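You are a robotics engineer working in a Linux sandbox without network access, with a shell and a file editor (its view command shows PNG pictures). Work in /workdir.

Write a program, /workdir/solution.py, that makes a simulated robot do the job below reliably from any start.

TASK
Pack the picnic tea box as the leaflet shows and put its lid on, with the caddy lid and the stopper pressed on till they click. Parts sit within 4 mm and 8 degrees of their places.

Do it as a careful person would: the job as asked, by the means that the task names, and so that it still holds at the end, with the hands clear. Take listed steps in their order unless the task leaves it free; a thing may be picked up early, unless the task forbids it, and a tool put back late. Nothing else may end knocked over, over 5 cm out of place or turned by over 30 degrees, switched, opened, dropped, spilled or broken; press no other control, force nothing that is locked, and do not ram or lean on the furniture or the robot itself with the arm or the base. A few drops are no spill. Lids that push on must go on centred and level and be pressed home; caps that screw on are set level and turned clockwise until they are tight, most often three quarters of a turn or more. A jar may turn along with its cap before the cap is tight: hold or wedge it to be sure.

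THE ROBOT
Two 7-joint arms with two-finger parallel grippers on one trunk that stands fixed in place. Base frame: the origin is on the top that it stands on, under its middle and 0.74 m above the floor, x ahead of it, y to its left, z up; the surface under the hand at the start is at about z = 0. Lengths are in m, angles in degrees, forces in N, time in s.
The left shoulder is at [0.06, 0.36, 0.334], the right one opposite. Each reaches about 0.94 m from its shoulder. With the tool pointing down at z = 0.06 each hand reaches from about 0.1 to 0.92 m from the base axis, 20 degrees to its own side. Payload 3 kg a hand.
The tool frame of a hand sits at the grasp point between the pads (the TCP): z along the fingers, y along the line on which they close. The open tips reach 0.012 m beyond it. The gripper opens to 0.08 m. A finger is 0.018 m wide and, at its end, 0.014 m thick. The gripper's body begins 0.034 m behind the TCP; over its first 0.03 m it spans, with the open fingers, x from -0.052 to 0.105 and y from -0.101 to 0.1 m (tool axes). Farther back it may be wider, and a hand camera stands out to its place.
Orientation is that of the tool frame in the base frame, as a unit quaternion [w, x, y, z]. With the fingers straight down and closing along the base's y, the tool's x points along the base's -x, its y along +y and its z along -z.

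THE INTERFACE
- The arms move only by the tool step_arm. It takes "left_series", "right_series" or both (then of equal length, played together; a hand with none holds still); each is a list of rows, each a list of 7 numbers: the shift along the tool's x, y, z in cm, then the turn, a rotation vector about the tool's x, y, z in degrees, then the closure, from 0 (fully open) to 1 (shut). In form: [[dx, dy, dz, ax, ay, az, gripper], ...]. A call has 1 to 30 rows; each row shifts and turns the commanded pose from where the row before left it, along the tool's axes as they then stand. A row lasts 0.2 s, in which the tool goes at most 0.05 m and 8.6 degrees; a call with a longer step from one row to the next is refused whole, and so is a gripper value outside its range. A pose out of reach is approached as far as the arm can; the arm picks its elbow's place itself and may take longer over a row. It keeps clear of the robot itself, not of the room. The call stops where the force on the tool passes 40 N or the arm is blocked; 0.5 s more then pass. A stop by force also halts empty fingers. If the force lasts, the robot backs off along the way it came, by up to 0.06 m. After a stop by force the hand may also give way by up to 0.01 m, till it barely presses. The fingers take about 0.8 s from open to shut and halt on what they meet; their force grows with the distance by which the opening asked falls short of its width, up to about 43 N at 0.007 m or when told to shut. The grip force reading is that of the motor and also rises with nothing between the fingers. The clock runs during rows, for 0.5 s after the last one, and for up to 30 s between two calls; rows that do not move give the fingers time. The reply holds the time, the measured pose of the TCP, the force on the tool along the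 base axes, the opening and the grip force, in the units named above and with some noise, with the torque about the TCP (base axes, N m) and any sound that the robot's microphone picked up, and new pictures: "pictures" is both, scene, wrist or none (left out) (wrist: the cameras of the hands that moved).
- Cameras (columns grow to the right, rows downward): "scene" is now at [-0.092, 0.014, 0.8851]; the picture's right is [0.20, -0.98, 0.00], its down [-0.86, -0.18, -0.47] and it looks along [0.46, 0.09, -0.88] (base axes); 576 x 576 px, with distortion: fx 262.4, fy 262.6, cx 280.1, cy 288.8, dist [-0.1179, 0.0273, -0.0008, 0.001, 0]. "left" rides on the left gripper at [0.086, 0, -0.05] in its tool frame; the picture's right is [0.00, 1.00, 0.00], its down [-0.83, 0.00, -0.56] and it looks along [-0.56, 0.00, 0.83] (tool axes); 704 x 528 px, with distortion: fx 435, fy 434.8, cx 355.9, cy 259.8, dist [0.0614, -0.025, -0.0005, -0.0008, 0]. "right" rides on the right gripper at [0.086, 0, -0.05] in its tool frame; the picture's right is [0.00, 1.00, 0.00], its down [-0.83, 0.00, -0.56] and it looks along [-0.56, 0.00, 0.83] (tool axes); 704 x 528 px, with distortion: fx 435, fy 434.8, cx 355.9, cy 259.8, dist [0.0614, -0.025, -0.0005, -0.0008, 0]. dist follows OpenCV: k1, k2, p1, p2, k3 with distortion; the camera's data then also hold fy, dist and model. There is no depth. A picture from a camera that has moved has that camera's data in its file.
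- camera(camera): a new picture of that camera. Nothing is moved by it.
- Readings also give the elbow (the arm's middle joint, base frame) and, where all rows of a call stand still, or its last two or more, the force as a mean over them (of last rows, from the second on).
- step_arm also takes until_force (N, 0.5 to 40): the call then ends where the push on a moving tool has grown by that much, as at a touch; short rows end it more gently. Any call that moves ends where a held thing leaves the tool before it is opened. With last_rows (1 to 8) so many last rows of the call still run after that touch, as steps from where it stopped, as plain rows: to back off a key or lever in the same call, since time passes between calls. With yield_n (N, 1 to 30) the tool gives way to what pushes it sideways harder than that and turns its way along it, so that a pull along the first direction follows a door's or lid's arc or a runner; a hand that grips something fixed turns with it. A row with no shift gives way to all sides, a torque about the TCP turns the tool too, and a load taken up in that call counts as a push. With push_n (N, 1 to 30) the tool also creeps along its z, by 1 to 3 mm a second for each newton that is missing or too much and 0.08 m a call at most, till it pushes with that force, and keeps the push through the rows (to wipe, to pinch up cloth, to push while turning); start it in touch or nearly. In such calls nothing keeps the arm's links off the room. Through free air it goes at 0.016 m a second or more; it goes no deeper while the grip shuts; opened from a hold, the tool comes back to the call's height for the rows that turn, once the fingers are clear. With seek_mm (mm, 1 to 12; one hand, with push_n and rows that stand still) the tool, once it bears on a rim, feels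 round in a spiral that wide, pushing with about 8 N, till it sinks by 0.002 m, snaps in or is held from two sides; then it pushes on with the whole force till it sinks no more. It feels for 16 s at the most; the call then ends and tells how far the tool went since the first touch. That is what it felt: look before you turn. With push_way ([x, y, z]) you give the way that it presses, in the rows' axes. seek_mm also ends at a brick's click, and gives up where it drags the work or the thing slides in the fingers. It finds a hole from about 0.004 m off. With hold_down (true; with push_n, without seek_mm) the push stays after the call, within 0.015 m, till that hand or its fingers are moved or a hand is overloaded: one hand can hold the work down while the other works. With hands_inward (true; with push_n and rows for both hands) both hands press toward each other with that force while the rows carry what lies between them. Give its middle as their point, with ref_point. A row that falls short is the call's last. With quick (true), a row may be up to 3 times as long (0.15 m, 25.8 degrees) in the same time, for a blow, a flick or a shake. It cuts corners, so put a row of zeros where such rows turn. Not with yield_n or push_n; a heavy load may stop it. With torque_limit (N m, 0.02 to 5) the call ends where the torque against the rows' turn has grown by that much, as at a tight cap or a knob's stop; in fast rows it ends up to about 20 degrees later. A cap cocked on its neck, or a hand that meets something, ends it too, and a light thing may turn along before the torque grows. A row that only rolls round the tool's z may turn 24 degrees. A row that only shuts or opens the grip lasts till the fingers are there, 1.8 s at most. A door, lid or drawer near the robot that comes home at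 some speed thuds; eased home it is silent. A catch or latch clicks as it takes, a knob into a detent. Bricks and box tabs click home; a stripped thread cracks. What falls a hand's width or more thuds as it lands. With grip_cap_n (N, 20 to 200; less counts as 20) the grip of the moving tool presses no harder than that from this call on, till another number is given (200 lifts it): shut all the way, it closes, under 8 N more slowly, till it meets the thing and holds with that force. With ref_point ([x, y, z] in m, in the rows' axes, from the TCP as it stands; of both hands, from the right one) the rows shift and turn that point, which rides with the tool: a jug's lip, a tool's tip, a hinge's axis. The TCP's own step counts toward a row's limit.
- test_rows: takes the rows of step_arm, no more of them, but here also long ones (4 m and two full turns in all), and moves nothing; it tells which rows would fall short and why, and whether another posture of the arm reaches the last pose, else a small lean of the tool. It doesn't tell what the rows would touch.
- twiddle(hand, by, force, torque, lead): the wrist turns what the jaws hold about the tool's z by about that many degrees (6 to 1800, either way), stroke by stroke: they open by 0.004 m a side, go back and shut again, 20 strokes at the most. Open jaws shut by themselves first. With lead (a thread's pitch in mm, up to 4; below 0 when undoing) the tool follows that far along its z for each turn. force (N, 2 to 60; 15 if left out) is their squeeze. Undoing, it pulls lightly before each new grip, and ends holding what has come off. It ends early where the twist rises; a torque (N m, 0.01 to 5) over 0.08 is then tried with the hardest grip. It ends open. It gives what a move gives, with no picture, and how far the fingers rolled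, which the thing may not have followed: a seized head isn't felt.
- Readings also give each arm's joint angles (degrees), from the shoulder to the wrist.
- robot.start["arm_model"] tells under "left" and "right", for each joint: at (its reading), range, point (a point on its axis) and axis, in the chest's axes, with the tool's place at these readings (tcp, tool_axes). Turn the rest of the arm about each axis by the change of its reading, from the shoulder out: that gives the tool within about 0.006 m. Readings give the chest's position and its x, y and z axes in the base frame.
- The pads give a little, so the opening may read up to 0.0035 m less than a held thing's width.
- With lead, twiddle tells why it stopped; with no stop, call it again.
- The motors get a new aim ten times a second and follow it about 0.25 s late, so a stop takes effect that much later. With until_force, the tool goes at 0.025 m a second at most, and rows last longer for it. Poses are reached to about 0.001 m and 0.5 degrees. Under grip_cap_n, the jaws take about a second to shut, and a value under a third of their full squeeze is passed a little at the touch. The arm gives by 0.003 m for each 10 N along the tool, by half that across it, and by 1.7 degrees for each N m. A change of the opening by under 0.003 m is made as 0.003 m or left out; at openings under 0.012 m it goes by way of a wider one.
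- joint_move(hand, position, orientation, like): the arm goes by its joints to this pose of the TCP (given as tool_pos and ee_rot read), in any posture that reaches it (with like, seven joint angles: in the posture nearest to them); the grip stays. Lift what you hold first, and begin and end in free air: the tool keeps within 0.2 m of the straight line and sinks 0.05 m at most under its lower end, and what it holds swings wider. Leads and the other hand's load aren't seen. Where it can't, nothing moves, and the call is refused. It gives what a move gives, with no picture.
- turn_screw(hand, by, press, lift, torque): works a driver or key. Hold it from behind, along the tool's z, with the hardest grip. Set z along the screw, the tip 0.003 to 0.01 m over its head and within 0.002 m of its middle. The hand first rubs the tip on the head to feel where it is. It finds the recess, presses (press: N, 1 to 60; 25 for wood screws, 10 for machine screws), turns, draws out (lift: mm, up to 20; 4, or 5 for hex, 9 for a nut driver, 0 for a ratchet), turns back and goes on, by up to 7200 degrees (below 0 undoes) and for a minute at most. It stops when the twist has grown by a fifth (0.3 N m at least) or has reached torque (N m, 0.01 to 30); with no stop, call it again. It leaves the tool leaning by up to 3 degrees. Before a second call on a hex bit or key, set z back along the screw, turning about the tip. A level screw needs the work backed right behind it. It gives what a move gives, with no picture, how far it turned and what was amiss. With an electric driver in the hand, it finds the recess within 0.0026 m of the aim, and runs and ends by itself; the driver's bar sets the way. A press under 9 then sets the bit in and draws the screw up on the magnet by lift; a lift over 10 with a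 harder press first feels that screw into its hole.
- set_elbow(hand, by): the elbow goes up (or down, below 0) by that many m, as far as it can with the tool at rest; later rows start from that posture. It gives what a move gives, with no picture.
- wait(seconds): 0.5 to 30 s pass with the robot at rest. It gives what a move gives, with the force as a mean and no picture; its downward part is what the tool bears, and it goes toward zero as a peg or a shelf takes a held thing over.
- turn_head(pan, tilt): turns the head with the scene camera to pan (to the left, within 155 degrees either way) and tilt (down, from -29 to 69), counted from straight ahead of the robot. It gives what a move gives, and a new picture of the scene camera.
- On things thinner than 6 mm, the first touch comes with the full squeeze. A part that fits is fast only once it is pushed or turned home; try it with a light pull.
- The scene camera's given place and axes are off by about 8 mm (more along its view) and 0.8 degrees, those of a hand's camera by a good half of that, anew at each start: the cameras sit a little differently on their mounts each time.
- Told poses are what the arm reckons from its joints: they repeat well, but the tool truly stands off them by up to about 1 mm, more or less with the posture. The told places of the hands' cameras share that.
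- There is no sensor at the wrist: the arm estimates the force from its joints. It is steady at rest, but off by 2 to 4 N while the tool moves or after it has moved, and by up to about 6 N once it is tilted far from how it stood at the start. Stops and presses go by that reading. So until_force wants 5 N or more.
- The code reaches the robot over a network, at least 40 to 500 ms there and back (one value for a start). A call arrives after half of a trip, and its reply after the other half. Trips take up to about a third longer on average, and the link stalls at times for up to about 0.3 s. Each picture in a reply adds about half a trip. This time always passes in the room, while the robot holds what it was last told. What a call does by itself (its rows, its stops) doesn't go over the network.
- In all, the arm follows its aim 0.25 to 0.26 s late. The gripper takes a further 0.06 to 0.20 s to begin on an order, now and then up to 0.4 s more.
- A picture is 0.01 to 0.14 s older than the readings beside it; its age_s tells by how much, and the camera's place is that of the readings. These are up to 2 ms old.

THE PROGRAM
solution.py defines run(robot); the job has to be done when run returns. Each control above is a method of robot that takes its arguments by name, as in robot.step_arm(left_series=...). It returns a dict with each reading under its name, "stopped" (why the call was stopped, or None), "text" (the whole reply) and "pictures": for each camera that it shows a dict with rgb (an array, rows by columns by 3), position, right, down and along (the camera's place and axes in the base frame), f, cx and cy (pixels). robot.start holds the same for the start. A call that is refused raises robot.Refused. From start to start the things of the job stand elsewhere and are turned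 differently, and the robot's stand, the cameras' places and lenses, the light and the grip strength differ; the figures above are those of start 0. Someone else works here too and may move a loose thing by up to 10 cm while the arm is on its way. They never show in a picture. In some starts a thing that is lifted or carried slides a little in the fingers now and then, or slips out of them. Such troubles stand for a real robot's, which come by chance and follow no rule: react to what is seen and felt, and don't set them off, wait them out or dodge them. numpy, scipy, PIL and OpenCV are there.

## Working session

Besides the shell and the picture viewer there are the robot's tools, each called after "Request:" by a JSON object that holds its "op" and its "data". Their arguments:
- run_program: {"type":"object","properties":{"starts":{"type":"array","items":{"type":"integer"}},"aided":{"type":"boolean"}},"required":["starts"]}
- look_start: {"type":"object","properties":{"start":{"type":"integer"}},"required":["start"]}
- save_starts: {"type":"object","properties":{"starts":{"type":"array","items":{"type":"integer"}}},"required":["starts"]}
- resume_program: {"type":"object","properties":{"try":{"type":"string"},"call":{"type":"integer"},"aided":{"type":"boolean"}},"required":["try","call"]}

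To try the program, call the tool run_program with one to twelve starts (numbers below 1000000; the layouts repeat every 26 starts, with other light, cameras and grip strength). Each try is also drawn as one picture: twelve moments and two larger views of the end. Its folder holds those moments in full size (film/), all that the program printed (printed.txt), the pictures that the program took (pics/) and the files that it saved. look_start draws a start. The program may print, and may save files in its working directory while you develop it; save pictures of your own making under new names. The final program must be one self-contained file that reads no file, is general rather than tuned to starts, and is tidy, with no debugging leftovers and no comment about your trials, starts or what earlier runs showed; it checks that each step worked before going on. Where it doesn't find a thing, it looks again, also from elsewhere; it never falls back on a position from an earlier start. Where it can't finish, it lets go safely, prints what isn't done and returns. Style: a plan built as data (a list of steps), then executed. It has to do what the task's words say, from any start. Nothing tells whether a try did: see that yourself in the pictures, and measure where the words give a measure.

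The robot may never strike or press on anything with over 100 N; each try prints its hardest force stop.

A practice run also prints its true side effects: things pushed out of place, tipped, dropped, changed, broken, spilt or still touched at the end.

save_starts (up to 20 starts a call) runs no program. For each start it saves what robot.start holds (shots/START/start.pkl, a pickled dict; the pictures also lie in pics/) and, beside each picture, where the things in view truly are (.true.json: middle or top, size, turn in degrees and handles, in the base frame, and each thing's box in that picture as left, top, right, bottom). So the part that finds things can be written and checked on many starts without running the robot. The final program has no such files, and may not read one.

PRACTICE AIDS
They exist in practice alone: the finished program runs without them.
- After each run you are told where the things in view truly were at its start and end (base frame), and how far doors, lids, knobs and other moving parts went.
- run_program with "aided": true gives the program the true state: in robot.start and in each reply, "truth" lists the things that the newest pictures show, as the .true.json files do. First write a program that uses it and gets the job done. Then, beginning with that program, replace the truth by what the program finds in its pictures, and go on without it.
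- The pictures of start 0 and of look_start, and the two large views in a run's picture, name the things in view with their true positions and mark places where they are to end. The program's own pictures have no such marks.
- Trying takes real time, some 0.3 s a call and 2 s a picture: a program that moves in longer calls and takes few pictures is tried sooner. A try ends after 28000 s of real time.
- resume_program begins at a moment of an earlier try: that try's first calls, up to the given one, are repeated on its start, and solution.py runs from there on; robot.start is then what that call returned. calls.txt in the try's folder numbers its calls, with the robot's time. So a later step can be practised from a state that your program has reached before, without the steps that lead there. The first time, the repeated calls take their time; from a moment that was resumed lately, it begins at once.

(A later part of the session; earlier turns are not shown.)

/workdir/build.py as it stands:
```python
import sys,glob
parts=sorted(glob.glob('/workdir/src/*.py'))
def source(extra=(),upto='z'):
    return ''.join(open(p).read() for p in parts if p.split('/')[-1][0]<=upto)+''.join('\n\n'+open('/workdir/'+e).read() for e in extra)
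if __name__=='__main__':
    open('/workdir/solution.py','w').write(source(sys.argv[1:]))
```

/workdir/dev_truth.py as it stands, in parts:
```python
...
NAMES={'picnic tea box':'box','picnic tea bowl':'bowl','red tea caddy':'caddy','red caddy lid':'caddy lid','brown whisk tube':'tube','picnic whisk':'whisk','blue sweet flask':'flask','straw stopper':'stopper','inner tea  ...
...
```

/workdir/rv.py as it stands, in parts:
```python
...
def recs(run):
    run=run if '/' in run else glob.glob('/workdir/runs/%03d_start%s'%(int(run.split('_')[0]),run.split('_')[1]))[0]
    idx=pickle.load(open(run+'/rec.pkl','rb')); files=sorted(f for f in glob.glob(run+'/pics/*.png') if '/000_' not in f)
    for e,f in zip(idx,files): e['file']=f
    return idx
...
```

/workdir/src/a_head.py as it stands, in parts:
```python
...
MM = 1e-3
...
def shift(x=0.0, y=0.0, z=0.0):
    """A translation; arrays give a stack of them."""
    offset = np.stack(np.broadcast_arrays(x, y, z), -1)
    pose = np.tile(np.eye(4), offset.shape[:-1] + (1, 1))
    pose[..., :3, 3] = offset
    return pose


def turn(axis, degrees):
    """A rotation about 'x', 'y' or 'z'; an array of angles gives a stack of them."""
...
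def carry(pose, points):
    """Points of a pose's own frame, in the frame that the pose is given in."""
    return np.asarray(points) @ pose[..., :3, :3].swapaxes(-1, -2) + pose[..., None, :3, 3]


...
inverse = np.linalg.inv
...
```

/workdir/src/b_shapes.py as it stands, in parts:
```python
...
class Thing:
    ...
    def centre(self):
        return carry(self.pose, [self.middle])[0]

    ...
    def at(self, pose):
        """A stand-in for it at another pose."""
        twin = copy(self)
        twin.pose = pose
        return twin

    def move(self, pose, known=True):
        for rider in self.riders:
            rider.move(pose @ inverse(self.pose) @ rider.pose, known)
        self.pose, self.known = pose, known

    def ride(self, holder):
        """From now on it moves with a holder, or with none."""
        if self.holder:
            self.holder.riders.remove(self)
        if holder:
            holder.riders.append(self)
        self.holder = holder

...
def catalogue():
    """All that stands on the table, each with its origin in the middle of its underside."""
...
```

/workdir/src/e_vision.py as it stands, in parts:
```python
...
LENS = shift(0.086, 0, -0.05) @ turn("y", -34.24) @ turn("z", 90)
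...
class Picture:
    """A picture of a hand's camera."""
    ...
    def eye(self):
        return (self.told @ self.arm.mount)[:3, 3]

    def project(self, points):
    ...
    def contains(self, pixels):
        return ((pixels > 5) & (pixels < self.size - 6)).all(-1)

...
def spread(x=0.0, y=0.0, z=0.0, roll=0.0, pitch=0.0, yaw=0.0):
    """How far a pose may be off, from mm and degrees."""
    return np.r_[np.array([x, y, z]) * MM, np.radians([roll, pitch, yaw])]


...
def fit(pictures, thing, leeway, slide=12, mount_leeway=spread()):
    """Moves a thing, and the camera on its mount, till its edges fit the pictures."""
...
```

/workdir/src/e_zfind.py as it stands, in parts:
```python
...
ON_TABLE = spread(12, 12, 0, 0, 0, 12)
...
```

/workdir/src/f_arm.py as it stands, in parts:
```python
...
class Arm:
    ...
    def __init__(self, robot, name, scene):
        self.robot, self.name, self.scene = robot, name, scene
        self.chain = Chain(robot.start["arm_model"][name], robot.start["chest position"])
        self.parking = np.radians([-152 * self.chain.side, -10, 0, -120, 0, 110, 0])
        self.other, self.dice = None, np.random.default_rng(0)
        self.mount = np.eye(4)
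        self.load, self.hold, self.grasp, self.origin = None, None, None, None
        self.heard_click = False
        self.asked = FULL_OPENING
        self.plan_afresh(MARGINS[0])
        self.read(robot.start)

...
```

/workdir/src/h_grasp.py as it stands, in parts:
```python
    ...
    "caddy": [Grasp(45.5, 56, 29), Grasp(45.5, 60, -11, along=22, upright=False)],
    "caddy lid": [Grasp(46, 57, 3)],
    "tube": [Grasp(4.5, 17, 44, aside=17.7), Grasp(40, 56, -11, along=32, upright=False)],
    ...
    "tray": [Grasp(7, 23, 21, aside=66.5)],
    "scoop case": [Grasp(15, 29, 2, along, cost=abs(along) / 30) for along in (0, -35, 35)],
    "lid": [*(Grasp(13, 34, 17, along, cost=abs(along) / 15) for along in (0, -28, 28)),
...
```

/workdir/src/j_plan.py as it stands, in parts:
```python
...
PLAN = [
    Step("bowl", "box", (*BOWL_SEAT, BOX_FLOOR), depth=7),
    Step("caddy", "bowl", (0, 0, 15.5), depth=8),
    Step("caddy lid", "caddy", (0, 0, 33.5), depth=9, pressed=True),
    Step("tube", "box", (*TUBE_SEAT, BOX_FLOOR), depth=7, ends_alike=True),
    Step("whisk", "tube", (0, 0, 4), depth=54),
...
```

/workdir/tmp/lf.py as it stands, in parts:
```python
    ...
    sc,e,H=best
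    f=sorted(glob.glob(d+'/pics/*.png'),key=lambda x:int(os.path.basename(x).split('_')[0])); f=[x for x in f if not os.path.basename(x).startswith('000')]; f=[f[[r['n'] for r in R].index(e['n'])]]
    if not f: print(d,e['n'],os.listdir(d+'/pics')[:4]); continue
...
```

```bash
cd /workdir && cat > ver.py <<'E'
"""ver.py RUN start:x,y,yaw ... : measures the packed parts in an unaided try's own pictures (box pose from the end truth)"""
import build,sys,glob,json,os; from types import SimpleNamespace as NS
exec(build.source())
np.set_printoptions(precision=1,suppress=True,linewidth=220)
def load(f,scene):
    j=json.load(open(f[:-3]+'json')); told=np.eye(4)
    told[:3]=np.array([j['right'],j['down'],j['along'],j['position']]).T
    j['rgb']=cv2.imread(f)[...,::-1]
    p=Picture(j,NS(pose=told@inverse(LENS),opening=0.03,mount=np.eye(4),scene=scene)); p.fingers=[]; return p
def crop(p,thing):
    px=p.project(carry(thing.pose,thing.points)); c=(px.min(0)+px.max(0))/2; h=np.ptp(px,axis=0).max()/2+8
    M=np.array([[1,0,h-c[0]],[0,1,h-c[1]]])*190/h
    return cv2.warpAffine(np.ascontiguousarray(p.shot['rgb'][...,::-1]),M,(380,380),flags=cv2.INTER_CUBIC)
rows=[]
for a in sys.argv[2:]:
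    s,b=a.split(':'); x,y,yaw=map(float,b.split(',')); d='runs/%03d_start%s'%(int(sys.argv[1]),s)
    files=[f for f in sorted(glob.glob(d+'/pics/*.png')) if '/000_' not in f]; tiles=[]; line=s
    for upto,names in ((7,[t.part for t in PLAN[:7]]),(9,['tray','scoop case'])):
        best=None
        for f in files[-16:]:
            T=catalogue(); box=T['box']; box.move(shift(x,y)@turn('z',yaw))
            for st in PLAN[:upto]:
                T[st.part].move(T[st.holder].pose@shift(*np.array(st.seat)*MM)); T[st.part].ride(T[st.holder])
            p=load(f,list(T.values()))
            if not p.contains(p.project(box.centre[None])).all(): continue
            outer=box if upto==7 else T['tray']
            twin=outer.at(outer.pose); sh,am=fit([p],twin,ON_TABLE,24); outer.move(twin.pose)
            res={}
            for n in names:
                if T[n] is outer: continue
                tw=T[n].at(T[n].pose); share,amount=fit([p],tw,spread(4,4,0,0,0,4)); res[n]=(np.linalg.norm((tw.centre-T[n].centre)[:2])*1000,share,amount)
            key=res[names[-1]][1]*(res[names[-1]][2]>15)+sh
            if best is None or key>best[0]: best=(key,f,res,crop(p,outer))
        _,f,res,tile=best; cv2.putText(tile,s+' '+os.path.basename(f)[:3],(5,22),0,0.7,(0,255,255),2); tiles.append(tile)
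        line+=' | '+' '.join('%s %.1f(%.2f)'%(n[:2]+n[-1],v[0],v[1]) for n,v in res.items())
    print(line,flush=True); rows.append(np.hstack(tiles))
while len(rows)%2: rows.append(rows[0]*0)
cv2.imwrite('tmp/v_%s.png'%sys.argv[2].split(':')[0],np.vstack([np.hstack(rows[i:i+2]) for i in range(0,len(rows),2)]))
E
export OMP_NUM_THREADS=1
python ver.py 24 104:0.32,0.133,105 105:0.363,-0.059,-96 106:0.345,0.091,-89 107:0.222,-0.068,170 108:0.448,0.1,65 109:0.327,-0.163,-1 > tmp/v1.txt 2>&1 &
python ver.py 24 110:0.424,0.11,-74 111:0.382,-0.235,13 112:0.283,0.209,101 113:0.376,-0.066,175 114:0.423,-0.124,3 115:0.359,-0.127,-105 > tmp/v2.txt 2>&1; wait; cat tmp/v1.txt tmp/v2.txt
```

```text
104 | bol 1.6(0.94) cay 5.9(0.83) cad 2.6(0.86) tue 0.7(0.81) whk 2.1(0.70) flk 1.3(0.86) str 0.8(0.95) | sce 0.1(0.65)
105 | bol 3.6(0.87) cay 8.0(0.59) cad 3.5(0.71) tue 1.5(0.87) whk 2.4(0.66) flk 1.3(0.70) str 1.2(0.95) | sce 0.7(0.65)
106 | bol 0.9(0.92) cay 5.4(0.41) cad 1.5(0.75) tue 1.0(0.81) whk 1.1(0.70) flk 2.5(0.72) str 1.3(0.89) | sce 0.4(0.61)
107 | bol 4.5(0.05) cay 3.0(0.00) cad 9.1(0.19) tue 11.9(0.32) whk 13.6(0.33) flk 19.3(0.52) str 12.8(0.11) | sce 5.0(0.69)
108 | bol 4.2(0.76) cay 4.0(0.40) cad 5.6(0.61) tue 1.1(0.57) whk 2.4(0.57) flk 3.5(0.55) str 2.9(0.82) | sce 3.4(0.58)
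109 | bol 0.7(0.92) cay 8.0(0.78) cad 1.4(0.66) tue 0.9(0.79) whk 2.0(0.76) flk 0.5(0.74) str 0.6(0.83) | sce 3.9(0.45)
110 | bol 3.3(0.75) cay 6.1(0.57) cad 3.6(0.68) tue 2.0(0.82) whk 3.3(0.82) flk 2.6(0.77) str 2.8(0.89) | sce 3.7(0.63)
111 | bol 13.6(0.15) cay 9.5(0.30) cad 15.4(0.13) tue 8.5(0.05) whk 13.6(0.19) flk 4.6(0.17) str 13.2(0.36) | sce 0.0(0.64)
112 | bol 2.9(0.89) cay 3.8(0.77) cad 3.6(0.69) tue 1.3(0.95) whk 0.7(0.72) flk 0.8(0.88) str 1.1(0.95) | sce 1.5(0.80)
113 | bol 3.7(0.34) cay 6.9(0.81) cad 11.1(0.91) tue 13.0(0.83) whk 12.4(0.69) flk 12.0(0.33) str 15.7(0.89) | sce 3.2(0.47)
114 | bol 2.6(0.67) cay 8.3(0.72) cad 2.5(0.90) tue 2.4(0.78) whk 2.6(0.66) flk 3.1(0.63) str 3.8(0.92) | sce 0.5(0.60)
115 | bol 2.2(0.79) cay 4.3(0.88) cad 5.8(0.88) tue 2.7(0.75) whk 4.4(0.68) flk 3.8(0.50) str 3.4(0.81) | sce 2.3(0.55)
```

View /workdir/tmp/v_104.png

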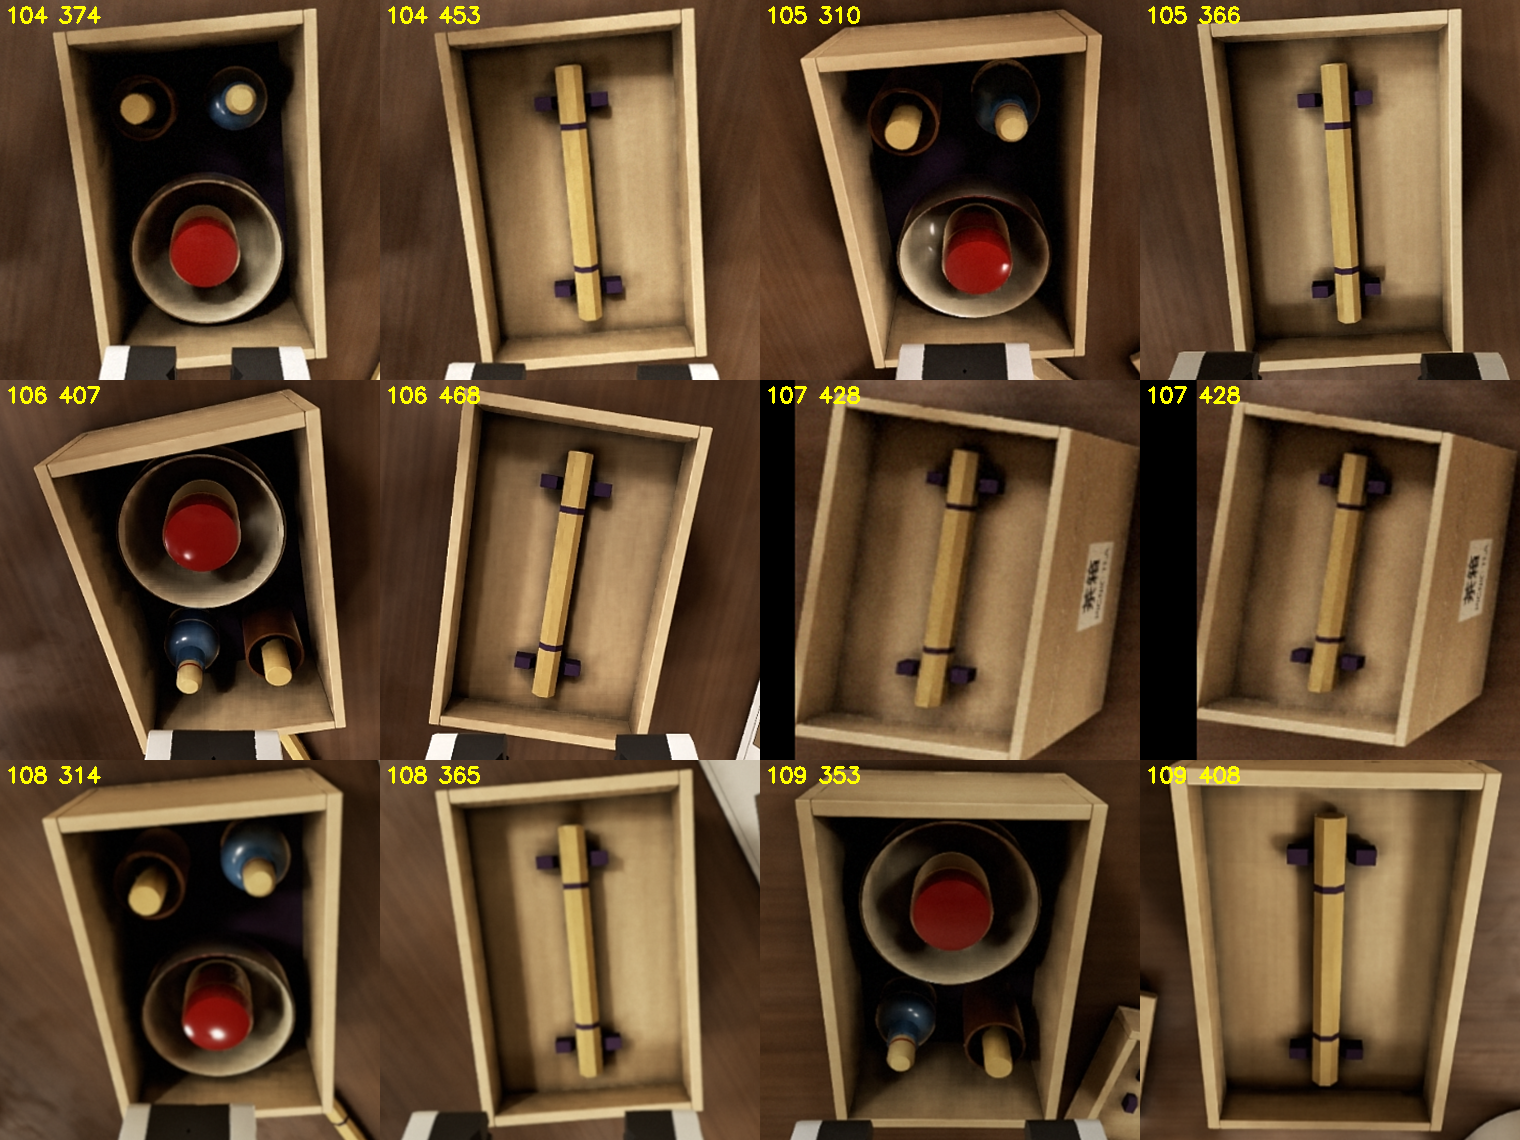

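View /workdir/tmp/v_110.png

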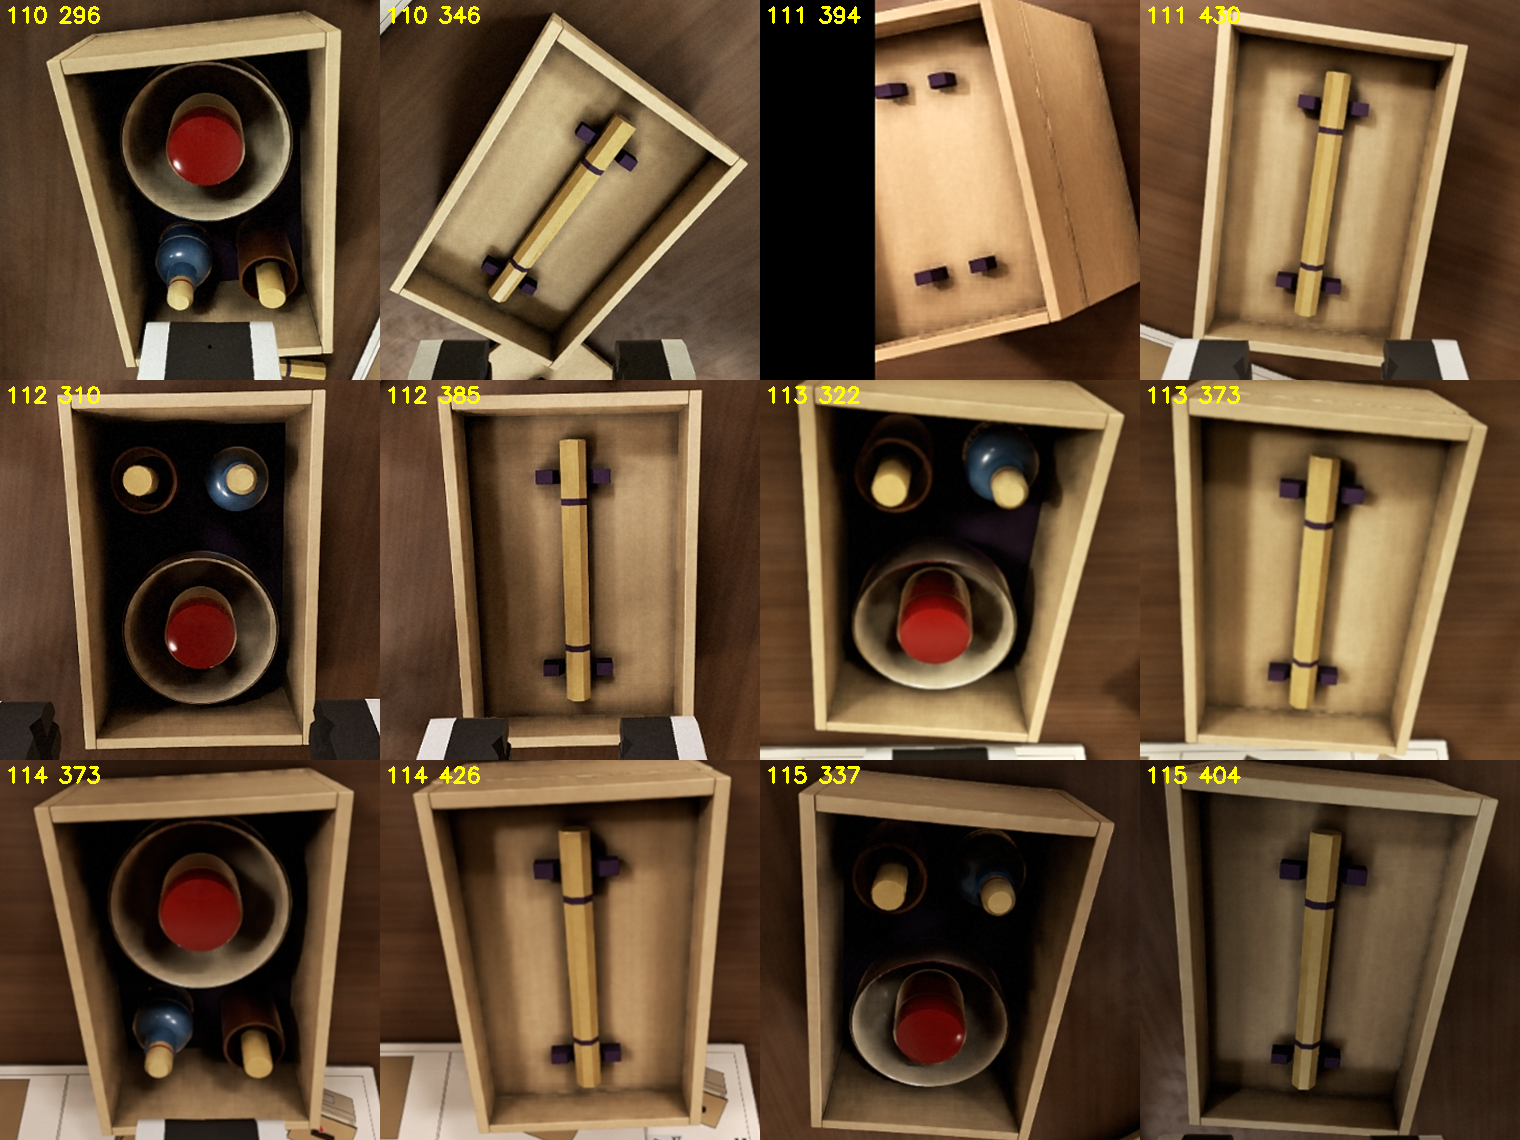

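```bash
cd /workdir && cat > ver.py <<'E'
"""ver.py RUN start:x0,y0,yaw0 ... : measures the packed parts in an unaided try's own pictures (box pose at the start)"""
import build,sys,glob,json,os; from types import SimpleNamespace as NS
exec(build.source())
np.set_printoptions(precision=1,suppress=True,linewidth=220)
def load(f,arms,opening=None):
    j=json.load(open(f[:-3]+'json')); told=np.eye(4)
    told[:3]=np.array([j['right'],j['down'],j['along'],j['position']]).T
    j['rgb']=cv2.imread(f)[...,::-1]; arm=arms[f[:-4].split('_')[-1]]; arm.pose=told@inverse(LENS); arm.opening=opening or 0.03
    p=Picture(j,arm)
    if not opening: p.fingers=[]
    return p
def crop(p,thing):
    px=p.project(carry(thing.pose,thing.points)); c=(px.min(0)+px.max(0))/2; h=np.ptp(px,axis=0).max()/2+8
    M=np.array([[1,0,h-c[0]],[0,1,h-c[1]]])*190/h
    return cv2.warpAffine(np.ascontiguousarray(p.shot['rgb'][...,::-1]),M,(380,380),flags=cv2.INTER_CUBIC)
rows=[]
for a in sys.argv[2:]:
    s,b=a.split(':'); x,y,yaw=map(float,b.split(',')); d='runs/%03d_start%s'%(int(sys.argv[1]),s)
    files=[f for f in sorted(glob.glob(d+'/pics/*.png')) if '/000_' not in f]; tiles=[]; line=s
    calls=[int(l.split()[0]) for l in open(d+'/calls.txt') if l.split()[-1]=='camera']
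    T=catalogue(); box=T['box']; box.move(shift(x,y)@turn('z',yaw))
    arms={h:NS(mount=np.eye(4),scene=[box]) for h in('left','right')}
    for h in arms:
        P=[p for p in (load(f,arms,0.08) for f in files[:10] if h in f) if p.contains(p.project(box.centre[None])).all()]
        for slide in (24,12,4): fit(P,box,spread(3,3,0,0,0,1),slide,spread(8,8,10,1,1,1))
    first=box.pose
    for upto,names in ((7,['bowl','caddy lid','tube','whisk','flask','stopper']),(9,['scoop case'])):
        best=None
        for f in files[-30:]:
            T=catalogue(); box=T['box']; box.move(first)
            for st in PLAN[:upto]:
                T[st.part].move(T[st.holder].pose@shift(*np.array(st.seat)*MM)); T[st.part].ride(T[st.holder])
            for arm in arms.values(): arm.scene=list(T.values())
            p=load(f,arms); c=p.project(box.centre[None])[0]
            if not (np.abs(c-p.size/2)<p.size/3.2).all(): continue
            outer=box if upto==7 else T['tray']
            twin=outer.at(outer.pose); sh,am=fit([p],twin,ON_TABLE,24); sh,am=fit([p],twin,ON_TABLE,4); outer.move(twin.pose)
            res={}
            for n in names:
                tw=T[n].at(T[n].pose); share,amount=fit([p],tw,spread(4,4,0,0,0,4)); res[n]=(np.linalg.norm((tw.centre-T[n].centre)[:2])*1000,share,amount)
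            key=res[names[-1]][1]*(res[names[-1]][2]>15)+sh+np.mean([v[1] for v in res.values()])
            if best is None or key>best[0]: best=(key,f,res,crop(p,outer))
        _,f,res,tile=best; n=calls[files.index(f)]; cv2.putText(tile,'%s call %d'%(s,n),(5,22),0,0.7,(0,255,255),2); tiles.append(tile)
        line+=' | call %d '%n+' '.join('%s %.1f(%.2f)'%(n[:2]+n[-1],v[0],v[1]) for n,v in res.items())
    print(line,flush=True); rows.append(np.hstack(tiles))
while len(rows)%2: rows.append(rows[0]*0)
cv2.imwrite('tmp/v_%s.png'%sys.argv[2].split(':')[0],np.vstack([np.hstack(rows[i:i+2]) for i in range(0,len(rows),2)]))
E
export OMP_NUM_THREADS=1
python ver.py 24 104:0.32,0.133,106 105:0.365,-0.058,-95 106:0.349,0.092,-89 108:0.447,0.101,65 109:0.327,-0.163,-1 110:0.426,0.109,-74 112:0.282,0.209,101 > tmp/v1.txt 2>&1 &
python ver.py 24 107:0.228,-0.071,171 111:0.381,-0.231,14 113:0.375,-0.066,175 114:0.42,-0.119,3 115:0.361,-0.127,-105 > tmp/v2.txt 2>&1; wait; cat tmp/v1.txt tmp/v2.txt
```

```text
104 | call 308 bol 2.3(0.94) cad 3.6(0.77) tue 0.9(0.82) whk 1.8(0.70) flk 1.6(0.79) str 1.0(0.96) | call 405 sce 0.3(0.65)
105 | call 271 bol 2.6(0.91) cad 3.5(0.78) tue 0.7(0.88) whk 1.2(0.67) flk 2.4(0.56) str 1.7(0.95) | call 324 sce 0.7(0.64)
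106 | call 363 bol 0.5(0.92) cad 2.0(0.72) tue 1.3(0.84) whk 1.3(0.74) flk 1.3(0.70) str 0.8(0.86) | call 421 sce 0.2(0.62)
108 | call 277 bol 2.9(0.80) cad 3.3(0.58) tue 1.8(0.57) whk 2.6(0.57) flk 3.1(0.72) str 1.9(0.83) | call 322 sce 0.6(0.64)
109 | call 312 bol 1.1(0.92) cad 2.0(0.74) tue 1.1(0.79) whk 1.1(0.69) flk 3.1(0.64) str 1.4(0.88) | call 365 sce 0.8(0.65)
110 | call 259 bol 1.3(0.92) cad 2.0(0.78) tue 1.5(0.83) whk 1.9(0.70) flk 2.4(0.75) str 1.6(0.90) | call 306 sce 3.8(0.64)
112 | call 272 bol 2.2(0.95) cad 2.4(0.77) tue 0.6(0.95) whk 0.6(0.74) flk 0.8(0.88) str 1.3(0.96) | call 343 sce 0.8(0.75)
107 | call 313 bol 1.3(0.88) cad 2.4(0.78) tue 0.7(0.92) whk 0.1(0.75) flk 2.9(0.77) str 0.7(0.96) | call 397 sce 0.5(0.67)
111 | call 305 bol 0.8(0.84) cad 5.3(0.62) tue 1.2(0.88) whk 1.6(0.71) flk 2.3(0.72) str 1.8(0.95) | call 381 sce 0.7(0.64)
113 | call 281 bol 2.5(0.77) cad 0.9(0.81) tue 1.1(0.80) whk 1.4(0.63) flk 1.2(0.70) str 0.8(0.86) | call 329 sce 1.1(0.67)
114 | call 331 bol 0.5(0.92) cad 0.9(0.76) tue 1.2(0.81) whk 1.9(0.79) flk 2.9(0.72) str 1.8(0.90) | call 382 sce 0.5(0.62)
115 | call 297 bol 3.0(0.83) cad 0.6(0.79) tue 0.5(0.76) whk 1.9(0.61) flk 2.5(0.52) str 2.4(0.95) | call 360 sce 0.5(0.68)
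```

```bash
cd /workdir && cp solution.py bak/final_v23.py && cat > solution.py <<'E'
def run(robot):
    for t in robot.start.get("truth") or []:
        print({k: v for k, v in t.items() if k != "box"})
E
cat dev_truth.py | head -30
```

```text
import json,pickle,time
NAMES={'picnic tea box':'box','picnic tea bowl':'bowl','red tea caddy':'caddy','red caddy lid':'caddy lid','brown whisk tube':'tube','picnic whisk':'whisk','blue sweet flask':'flask','straw stopper':'stopper','inner tea tray':'tray','tea scoop case':'scoop case','tea box lid':'lid','tea box leaflet':'leaflet'}
def truth_pose(thing,t):
    c=t['centre']
    if thing.name=='leaflet': return shift(c[0],c[1],0)@turn('z',t['yaw'])@shift(0,-0.0965)
    if thing.name=='stopper' and t['tilt']>45: return shift(*c)@turn('z',t['yaw'])@turn('y',90)@shift(0,0,-0.0145)
    return shift(c[0],c[1],t['foot_top_z'][0])@turn('z',t['yaw'])
def take_truth(things,truth):
    for t in truth:
        if t['name'] in NAMES: things[NAMES[t['name']]].move(truth_pose(things[NAMES[t['name']]],t))
class Spy:
    def __init__(s,robot):
        s.r=robot; s.start=robot.start; s.Refused=robot.Refused; s.last=robot.start; s.moves=[]
    def __getattr__(s,n):
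        f=getattr(s.r,n)
        def g(**k):
            before={h:s.last[h+'_joint angles'] for h in ('left','right')}
            try: rep=f(**k)
            except s.Refused as e:
                s.moves.append((n,k,before,None)); raise
            if 'left_joint angles' in rep:
                if n=='joint_move': s.moves.append((n,k,before,rep[k['hand']+'_joint angles'],rep['time']-s.last['time']))
                s.last=rep
            return rep
        return g
```

Request:
{"op": "resume_program", "data": {"try": "024_start111", "call": 305, "aided": true}}

```text
start 111: the program ran to its end; ended at 628 s after 0 calls; force stops 0; side effects: none; picture: runs/025_start111/film.png
truly, at the start (base frame, m): picnic tea box middle [0.381, -0.231, 0.046], turned 14.0 degrees; picnic tea bowl middle [0.293, -0.428, 0.029], turned 1.0 degrees; red tea caddy middle [0.542, -0.517, 0.022], turned -112.0 degrees; brown whisk tube middle [0.168, -0.221, 0.029], turned -148.0 degrees; picnic whisk middle [0.492, -0.426, 0.037], turned -84.0 degrees; blue sweet flask middle [0.428, -0.473, 0.028], turned 56.0 degrees; inner tea tray middle [0.384, 0.141, 0.019], turned 95.0 degrees; tea box lid middle [0.186, 0.029, 0.017], turned 70.0 degrees; tea box leaflet middle [0.669, -0.236, 0.133], turned -92.0 degrees
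truly, at the end (base frame, m): picnic tea box middle [0.382, -0.235, 0.046], turned 13.0 degrees; picnic tea bowl middle [0.344, -0.243, 0.036], turned -80.0 degrees; red tea caddy middle [0.34, -0.244, 0.044], turned -85.0 degrees; brown whisk tube middle [0.432, -0.192, 0.036], turned 143.0 degrees; picnic whisk middle [0.432, -0.191, 0.048], turned -25.0 degrees; blue sweet flask middle [0.447, -0.251, 0.035], turned 24.0 degrees; inner tea tray middle [0.384, 0.141, 0.019], turned 95.0 degrees; tea scoop case middle [0.227, -0.705, 0.008], turned -23.0 degrees; tea box lid middle [0.186, 0.029, 0.017], turned 70.0 degrees; red caddy lid middle [0.34, -0.244, 0.066], turned 89.0 degrees; straw stopper middle [0.447, -0.251, 0.067], turned 43.0 degrees; tea box leaflet middle [0.669, -0.236, 0.133], turned -92.0 degrees
{'name': 'picnic tea box', 'centre': [0.382, -0.235, 0.046], 'size': [0.205, 0.14, 0.092], 'yaw': 13.0, 'tilt': 0, 'foot_top_z': [0.0, 0.092]}
{'name': 'picnic tea bowl', 'centre': [0.344, -0.243, 0.036], 'size': [0.102, 0.099, 0.058], 'yaw': -80.0, 'tilt': 0, 'foot_top_z': [0.007, 0.065]}
{'name': 'red tea caddy', 'centre': [0.34, -0.244, 0.044], 'size': [0.046, 0.046, 0.043], 'yaw': -85.0, 'tilt': 0, 'foot_top_z': [0.022, 0.065]}
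{'name': 'brown whisk tube', 'centre': [0.432, -0.192, 0.036], 'size': [0.041, 0.041, 0.058], 'yaw': 143.0, 'tilt': 0, 'foot_top_z': [0.007, 0.065]}
{'name': 'picnic whisk', 'centre': [0.432, -0.191, 0.048], 'size': [0.031, 0.031, 0.074], 'yaw': -25.0, 'tilt': 0, 'foot_top_z': [0.011, 0.085]}
{'name': 'blue sweet flask', 'centre': [0.447, -0.251, 0.035], 'size': [0.042, 0.042, 0.056], 'yaw': 24.0, 'tilt': 0, 'foot_top_z': [0.007, 0.063]}
{'name': 'inner tea tray', 'centre': [0.384, 0.141, 0.019], 'size': [0.205, 0.14, 0.038], 'yaw': 95.0, 'tilt': 0, 'foot_top_z': [0.0, 0.038]}
{'name': 'tea scoop case', 'centre': [0.227, -0.705, 0.008], 'size': [0.16, 0.015, 0.015], 'yaw': -23.0, 'tilt': 0, 'foot_top_z': [0.0, 0.015]}
{'name': 'tea box lid', 'centre': [0.186, 0.029, 0.017], 'size': [0.205, 0.14, 0.034], 'yaw': 70.0, 'tilt': 0, 'foot_top_z': [0.0, 0.034]}
{'name': 'red caddy lid', 'centre': [0.34, -0.244, 0.066], 'size': [0.047, 0.047, 0.019], 'yaw': 89.0, 'tilt': 0, 'foot_top_z': [0.056, 0.075]}
{'name': 'straw stopper', 'centre': [0.447, -0.251, 0.067], 'size': [0.017, 0.017, 0.029], 'yaw': 43.0, 'tilt': 0, 'foot_top_z': [0.052, 0.081]}
{'name': 'tea box leaflet', 'centre': [0.669, -0.236, 0.133], 'size': [0.42, 0.193, 0.265], 'yaw': -92.0, 'tilt': 0, 'foot_top_z': [0.0, 0.265]}
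```

View /workdir/tmp/v_107.png

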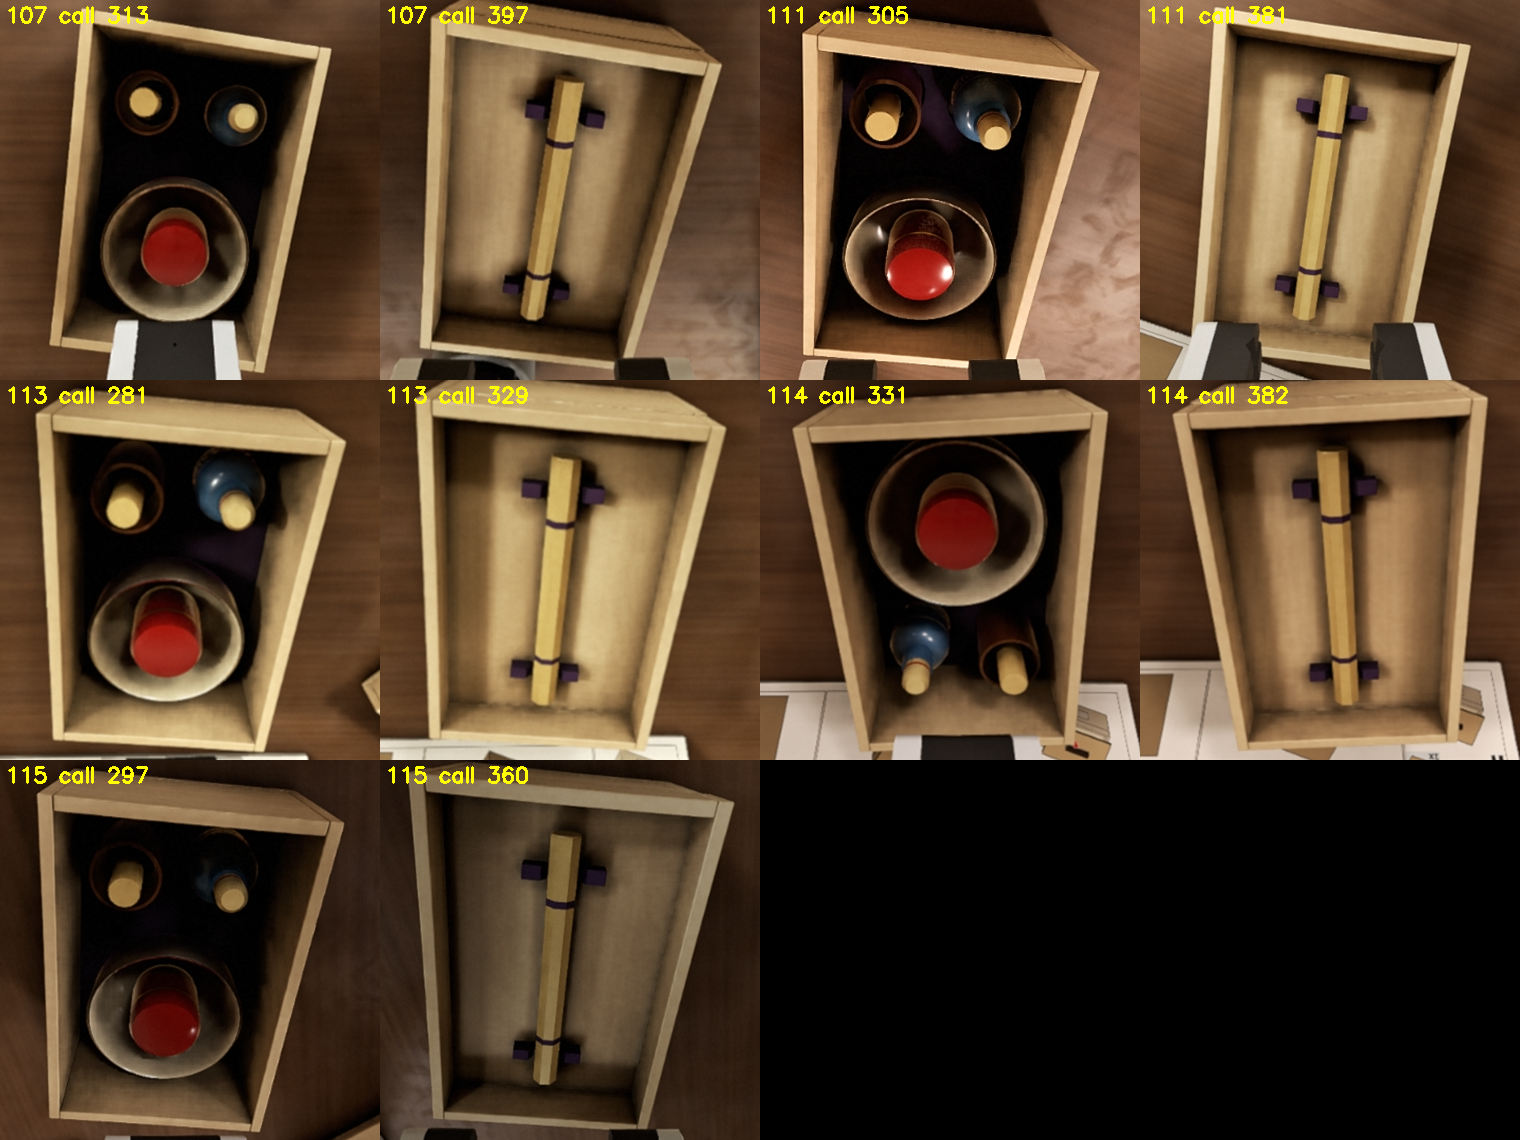

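```bash
cd /workdir && cp bak/final_v23.py solution.py && cat > cad.py <<'E'
"""cad.py RUN...: true caddy against bowl and box (mm, box axes), after placing and after its lid is pressed on"""
import build,sys,glob; exec(build.source(['dev_truth.py']))
np.set_printoptions(precision=1,suppress=True,linewidth=220,sign='+',floatmode='fixed')
A=[]
for r in sys.argv[1:]:
  for d in sorted(glob.glob('runs/%03d_start*'%int(r))):
    R=pickle.load(open(d+'/rec.pkl','rb')); st={}
    for e in R:
        T={NAMES[t['name']]:t for t in e['truth'] if t['name'] in NAMES}
        if all(n in T for n in('box','bowl','caddy')):
            F=inverse(shift(*T['box']['centre'][:2])@turn('z',T['box']['yaw'])@shift(-0.04))
            b,c=(carry(F,[T[n]['centre']])[0][:2]*1000 for n in('bowl','caddy'))
            if np.hypot(*c)>12: continue
            on='caddy lid' in T and np.hypot(*(np.array(T['caddy lid']['centre'])-T['caddy']['centre'])[:2])<0.005 and e['load']!='caddy lid'
            if e['load']!='caddy': st['on' if on else 'off']=(b,c)
    if len(st)==2:
        (b0,c0),(b1,c1)=st['off'],st['on']; n=np.linalg.norm
        print(d[5:],'bowl',b0,'caddy',c0,'%.1f'%n(c0-b0),'| after lid: bowl',b1,'caddy',c1,'box %.1f bowl %.1f'%(n(c1),n(c1-b1))); A.append([n(b0),n(c0),n(c0-b0),n(b1),n(c1),n(c1-b1)])
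print('bowl, caddy, caddy-bowl | the same after lid: mean',np.mean(A,0),'max',np.max(A,0))
E
python cad.py 20 22 23
```

```text
022_start65 bowl [+2.0 +1.7] caddy [+2.0 +1.7] 0.0 | after lid: bowl [+2.0 +1.0] caddy [+2.0 +3.0] box 3.6 bowl 2.0
022_start66 bowl [+0.7 +0.2] caddy [+0.6 +1.2] 1.0 | after lid: bowl [+0.7 +0.2] caddy [-0.4 +1.1] box 1.2 bowl 1.4
022_start67 bowl [+0.2 +1.8] caddy [-1.7 +1.5] 2.0 | after lid: bowl [-1.0 +1.9] caddy [-1.0 +1.9] box 2.1 bowl 0.0
022_start68 bowl [+0.2 -0.2] caddy [+0.2 -0.2] 0.0 | after lid: bowl [+0.2 -0.2] caddy [+1.1 -0.6] box 1.3 bowl 1.0
022_start69 bowl [+1.9 -1.1] caddy [+2.1 -0.1] 1.0 | after lid: bowl [+1.4 +0.4] caddy [+1.2 -0.6] box 1.3 bowl 1.0
022_start70 bowl [+1.9 +1.7] caddy [+2.0 +2.6] 1.0 | after lid: bowl [+1.9 +1.0] caddy [+2.0 +2.0] box 2.8 bowl 1.0
022_start71 bowl [-0.1 +1.6] caddy [-0.0 +0.6] 1.0 | after lid: bowl [-0.1 +2.6] caddy [+0.9 +2.6] box 2.8 bowl 1.0
022_start72 bowl [+1.9 +0.5] caddy [+2.3 +1.4] 1.0 | after lid: bowl [+1.9 +0.5] caddy [+2.3 +1.4] box 2.7 bowl 1.0
022_start73 bowl [+0.7 -2.3] caddy [+0.7 -2.3] 0.0 | after lid: bowl [+0.8 -2.0] caddy [+0.8 -3.0] box 3.1 bowl 1.0
022_start74 bowl [+1.4 +0.8] caddy [+3.0 +4.1] 3.6 | after lid: bowl [+1.4 +0.1] caddy [+1.1 -1.2] box 1.6 bowl 1.4
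022_start76 bowl [-0.2 -1.0] caddy [-0.0 +0.0] 1.0 | after lid: bowl [-0.2 -1.0] caddy [-0.0 +0.0] box 0.0 bowl 1.0
022_start77 bowl [+2.2 +0.8] caddy [+2.3 -0.2] 1.0 | after lid: bowl [+2.2 +0.8] caddy [+1.2 +0.6] box 1.3 bowl 1.0
023_start68 bowl [+1.5 +0.3] caddy [+1.0 +1.6] 1.4 | after lid: bowl [+1.5 +0.3] caddy [+1.9 +1.2] box 2.3 bowl 1.0
023_start70 bowl [+0.9 +1.8] caddy [+2.2 +3.6] 2.2 | after lid: bowl [+0.9 +1.1] caddy [+2.0 +2.0] box 2.8 bowl 1.4
023_start77 bowl [+2.3 -0.2] caddy [+2.5 -1.2] 1.0 | after lid: bowl [+2.3 -0.2] caddy [+1.6 -1.4] box 2.1 bowl 1.4
023_start78 bowl [+1.7 +0.6] caddy [+1.4 -0.4] 1.0 | after lid: bowl [+2.9 +0.6] caddy [+1.7 -0.1] box 1.7 bowl 1.4
023_start79 bowl [-0.1 -0.5] caddy [-0.0 -1.5] 1.0 | after lid: bowl [+0.9 -1.1] caddy [+0.8 -0.1] box 0.8 bowl 1.0
023_start80 bowl [-0.0 +0.4] caddy [-1.0 +0.4] 1.0 | after lid: bowl [+0.0 +0.7] caddy [-1.0 +0.7] box 1.2 bowl 1.0
bowl, caddy, caddy-bowl | the same after lid: mean [+1.6 +2.1 +1.1 +1.7 +1.9 +1.1] max [+2.6 +5.1 +3.6 +3.0 +3.6 +2.0]
```

```bash
cd /workdir && awk '{printf "%s:%s:%s ", $1,$2,substr($4,1,3)} $4=="camera"{print ""}' runs/024_start111/calls.txt | sed -n 12,32p; grep -h -A6 "refit caddy True" runs/02[23]_start*/log.txt | grep -B0 -h "PRESS\|snap" | head -0; for d in runs/02[23]_start*; do echo -n "${d:5} "; awk '/STEP caddy lid/{p=1} /STEP tube/{p=0} p&&/refit caddy [TF]|LOWER caddy lid|PRESS/' $d/log.txt | tail -4 | sed -e 's/  */ /g' -e 's/tilt.*//' -e 's/PRESS \([0-9]*\) \([A-Za-z]*\).*/P\1\2/' | tr '\n' ' '; echo; done
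```

```text
66:183.2:ste 67:184.3:wai 68:184.4:cam 
69:186.6:ste 70:187.6:ste 71:189.6:ste 72:191.6:ste 73:194.8:joi 74:195.8:wai 75:195.9:cam 
76:197.2:ste 77:202.6:ste 78:206.6:ste 79:207.7:ste 80:209.0:ste 81:210.8:ste 82:211.9:joi 83:213.0:wai 84:213.1:cam 
85:218.1:joi 86:220.4:joi 87:222.7:joi 88:225.8:joi 89:228.2:joi 90:230.9:joi 91:233.7:joi 92:234.7:ste 93:235.8:wai 94:235.9:cam 
95:238.1:ste 96:239.2:wai 97:239.2:cam 
98:241.4:ste 99:243.1:ste 100:244.5:ste 101:246.7:ste 102:248.7:joi 103:249.8:wai 104:249.9:cam 
105:251.4:ste 106:256.8:ste 107:260.9:ste 108:261.9:ste 109:263.3:ste 110:265.1:ste 111:266.3:joi 112:267.6:wai 113:267.7:cam 
114:272.9:joi 115:273.7:ste 116:274.8:wai 117:274.8:cam 
118:277.2:ste 119:278.3:wai 120:278.3:cam 
121:280.5:ste 122:282.0:ste 123:283.4:ste 124:285.8:ste 125:288.0:joi 126:289.9:joi 127:290.7:ste 128:297.3:ste 129:298.9:ste 130:301.9:ste 131:302.9:ste 132:304.2:ste 133:306.6:ste 134:310.3:joi 135:311.1:ste 136:312.1:wai 137:312.2:cam 
138:314.7:ste 139:315.8:wai 140:315.9:cam 
141:318.1:ste 142:319.8:ste 143:320.9:ste 144:323.4:ste 145:325.8:joi 146:326.8:wai 147:326.9:cam 
148:328.5:ste 149:333.3:ste 150:337.5:ste 151:339.4:ste 152:340.3:ste 153:341.3:ste 154:342.9:ste 155:344.7:ste 156:360.8:joi 157:362.0:ste 158:363.0:wai 159:363.1:cam 
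160:365.1:ste 161:366.2:wai 162:366.2:cam 
163:368.4:ste 164:369.6:ste 165:370.9:ste 166:372.9:ste 167:375.1:joi 168:377.2:joi 169:378.0:ste 170:383.8:ste 171:387.2:ste 172:388.2:ste 173:389.6:ste 174:391.6:ste 175:395.3:joi 176:396.1:ste 177:397.2:wai 178:397.2:cam 
179:399.3:ste 180:400.3:wai 181:400.4:cam 
182:402.6:ste 183:403.8:ste 184:404.9:ste 185:406.9:ste 186:409.3:joi 187:410.4:wai 188:410.5:cam 
189:411.6:ste 190:417.0:ste 191:420.7:ste 192:427.3:ste 193:428.5:ste 194:429.5:ste 195:431.1:ste 196:432.9:ste 197:434.0:joi 198:435.1:wai 199:435.2:cam 
200:439.3:joi 201:440.3:ste 202:441.4:wai 203:441.4:cam 
204:443.2:ste 205:444.3:wai 206:444.4:cam 
207:446.6:ste 208:447.6:ste 209:448.9:ste 210:450.7:ste 211:453.3:joi 212:454.4:wai 213:454.5:cam 
022_start65  refit caddy True 0.74/179 mv [0.2 0.2] err [0.2 0.2 0.5]   LOWER caddy lid [ 1.4 -0.5 1.6]  P14True 
022_start66  refit caddy True 0.69/152 mv [ 0.2 -0.1] err [ 0.4 -0.2 0.5]   LOWER caddy lid [-0.4 1.1 0.9]  P14True 
022_start67  refit caddy True 0.87/174 mv [-0.3 -0. ] err [0.3 0.5 0.5]   LOWER caddy lid [0.4 0.2 2.7]  P14True 
022_start68  refit caddy True 0.82/192 mv [0.4 0.2] err [-0.1 -0.6 0.5]   LOWER caddy lid [ 0.6 -0.2 1.4]  P14True 
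022_start69  refit caddy True 0.79/179 mv [-0.1 -0.1] err [0.3 0.1 0.5]   LOWER caddy lid [ 0.5 -0.8 1.3]  P14True 
022_start70  refit caddy True 0.86/185 mv [0.1 0.1] err [ 0.7 -0.4 0.5]   LOWER caddy lid [0.4 0.7 1.1]  P14True 
022_start71  refit caddy True 0.69/174 mv [-0.5 -0. ] err [-0.8 0.2 0.5]   LOWER caddy lid [0. 0.6 1.1]  P14True 
022_start72  LOWER caddy lid [ 0.3 -0.2 -0.1]  refit caddy True 0.80/170 mv [ 0.4 -0.1] err [ 0. -0.4 0.5]   LOWER caddy lid [ 0.1 -0.8 1.2]  P14True 
022_start73  refit caddy True 0.77/179 mv [-0.4 -0.3] err [-0.3 0.3 0.5]   LOWER caddy lid [0.5 0.3 1.2]  P14True 
022_start74  LOWER caddy lid [-0.2 -0.1 0.1]  refit caddy True 0.70/170 mv [-0.1 0.1] err [0.5 0.2 0.5]   LOWER caddy lid [ 0.3 -0.3 1.6]  P14True 
022_start76  refit caddy True 0.78/179 mv [-0.1 0.1] err [0.3 0.3 0.5]   LOWER caddy lid [-0.4 -0.5 1.1]  P14True 
022_start77  refit caddy True 0.89/196 mv [0.2 0.3] err [-0.6 0.1 0.5]   LOWER caddy lid [ 0.5 -0.1 0.9]  P14True 
023_start68  refit caddy True 0.72/173 mv [-0. 0.1] err [0.5 0.6 0.5]   LOWER caddy lid [ 0.7 -0.4 1. ]  P14True 
023_start70  refit caddy True 0.85/185 mv [-0.1 0.2] err [ 0.2 -0.2 0.5]   LOWER caddy lid [1.5 0.3 1.3]  P14True 
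023_start77  refit caddy True 0.90/196 mv [0.3 0.1] err [0.3 0.7 0.5]   LOWER caddy lid [ 1.6 -0.1 1.5]  P14True 
023_start78  refit caddy True 0.91/173 mv [-0.2 0.3] err [ 0.8 -0.8 0.5]   LOWER caddy lid [-0.2 0.6 1.3]  P14True 
023_start79  refit caddy True 0.78/180 mv [ 0.1 -0. ] err [-0.8 -0.3 0.5]   LOWER caddy lid [ 0.4 -0.6 1.1]  P14True 
023_start80  refit caddy True 0.88/176 mv [ 0. -0.2] err [0.3 0.1 0.5]   LOWER caddy lid [0.4 0.3 1.3]  P14True 
```

```bash
cd /workdir && printf 'def run(robot):\n    pass\n' > solution.py
```

```text
(no output)
```

Request:
{"op": "resume_program", "data": {"try": "024_start111", "call": 147, "aided": true}}

```text
start 111: the program ran to its end; ended at 329 s after 0 calls; force stops 0; side effects: cb caddy lid is still touched; picture: runs/026_start111/film.png
truly, at the start (base frame, m): picnic tea box middle [0.381, -0.231, 0.046], turned 14.0 degrees; picnic tea bowl middle [0.293, -0.428, 0.029], turned 1.0 degrees; red tea caddy middle [0.542, -0.517, 0.022], turned -112.0 degrees; brown whisk tube middle [0.168, -0.221, 0.029], turned -148.0 degrees; picnic whisk middle [0.492, -0.426, 0.037], turned -84.0 degrees; blue sweet flask middle [0.428, -0.473, 0.028], turned 56.0 degrees; inner tea tray middle [0.384, 0.141, 0.019], turned 95.0 degrees; tea box lid middle [0.186, 0.029, 0.017], turned 70.0 degrees; tea box leaflet middle [0.669, -0.236, 0.133], turned -92.0 degrees
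truly, at the end (base frame, m): picnic tea box middle [0.381, -0.231, 0.046], turned 14.0 degrees; picnic tea bowl middle [0.343, -0.24, 0.036], turned -79.0 degrees; red tea caddy middle [0.341, -0.241, 0.044], turned -83.0 degrees; brown whisk tube middle [0.168, -0.221, 0.029], turned -148.0 degrees; blue sweet flask middle [0.428, -0.473, 0.028], turned 56.0 degrees; inner tea tray middle [0.384, 0.141, 0.019], turned 95.0 degrees; tea box lid middle [0.186, 0.029, 0.017], turned 70.0 degrees; red caddy lid middle [0.34, -0.243, 0.193], turned 90.0 degrees; tea box leaflet middle [0.669, -0.236, 0.133], turned -92.0 degrees
```

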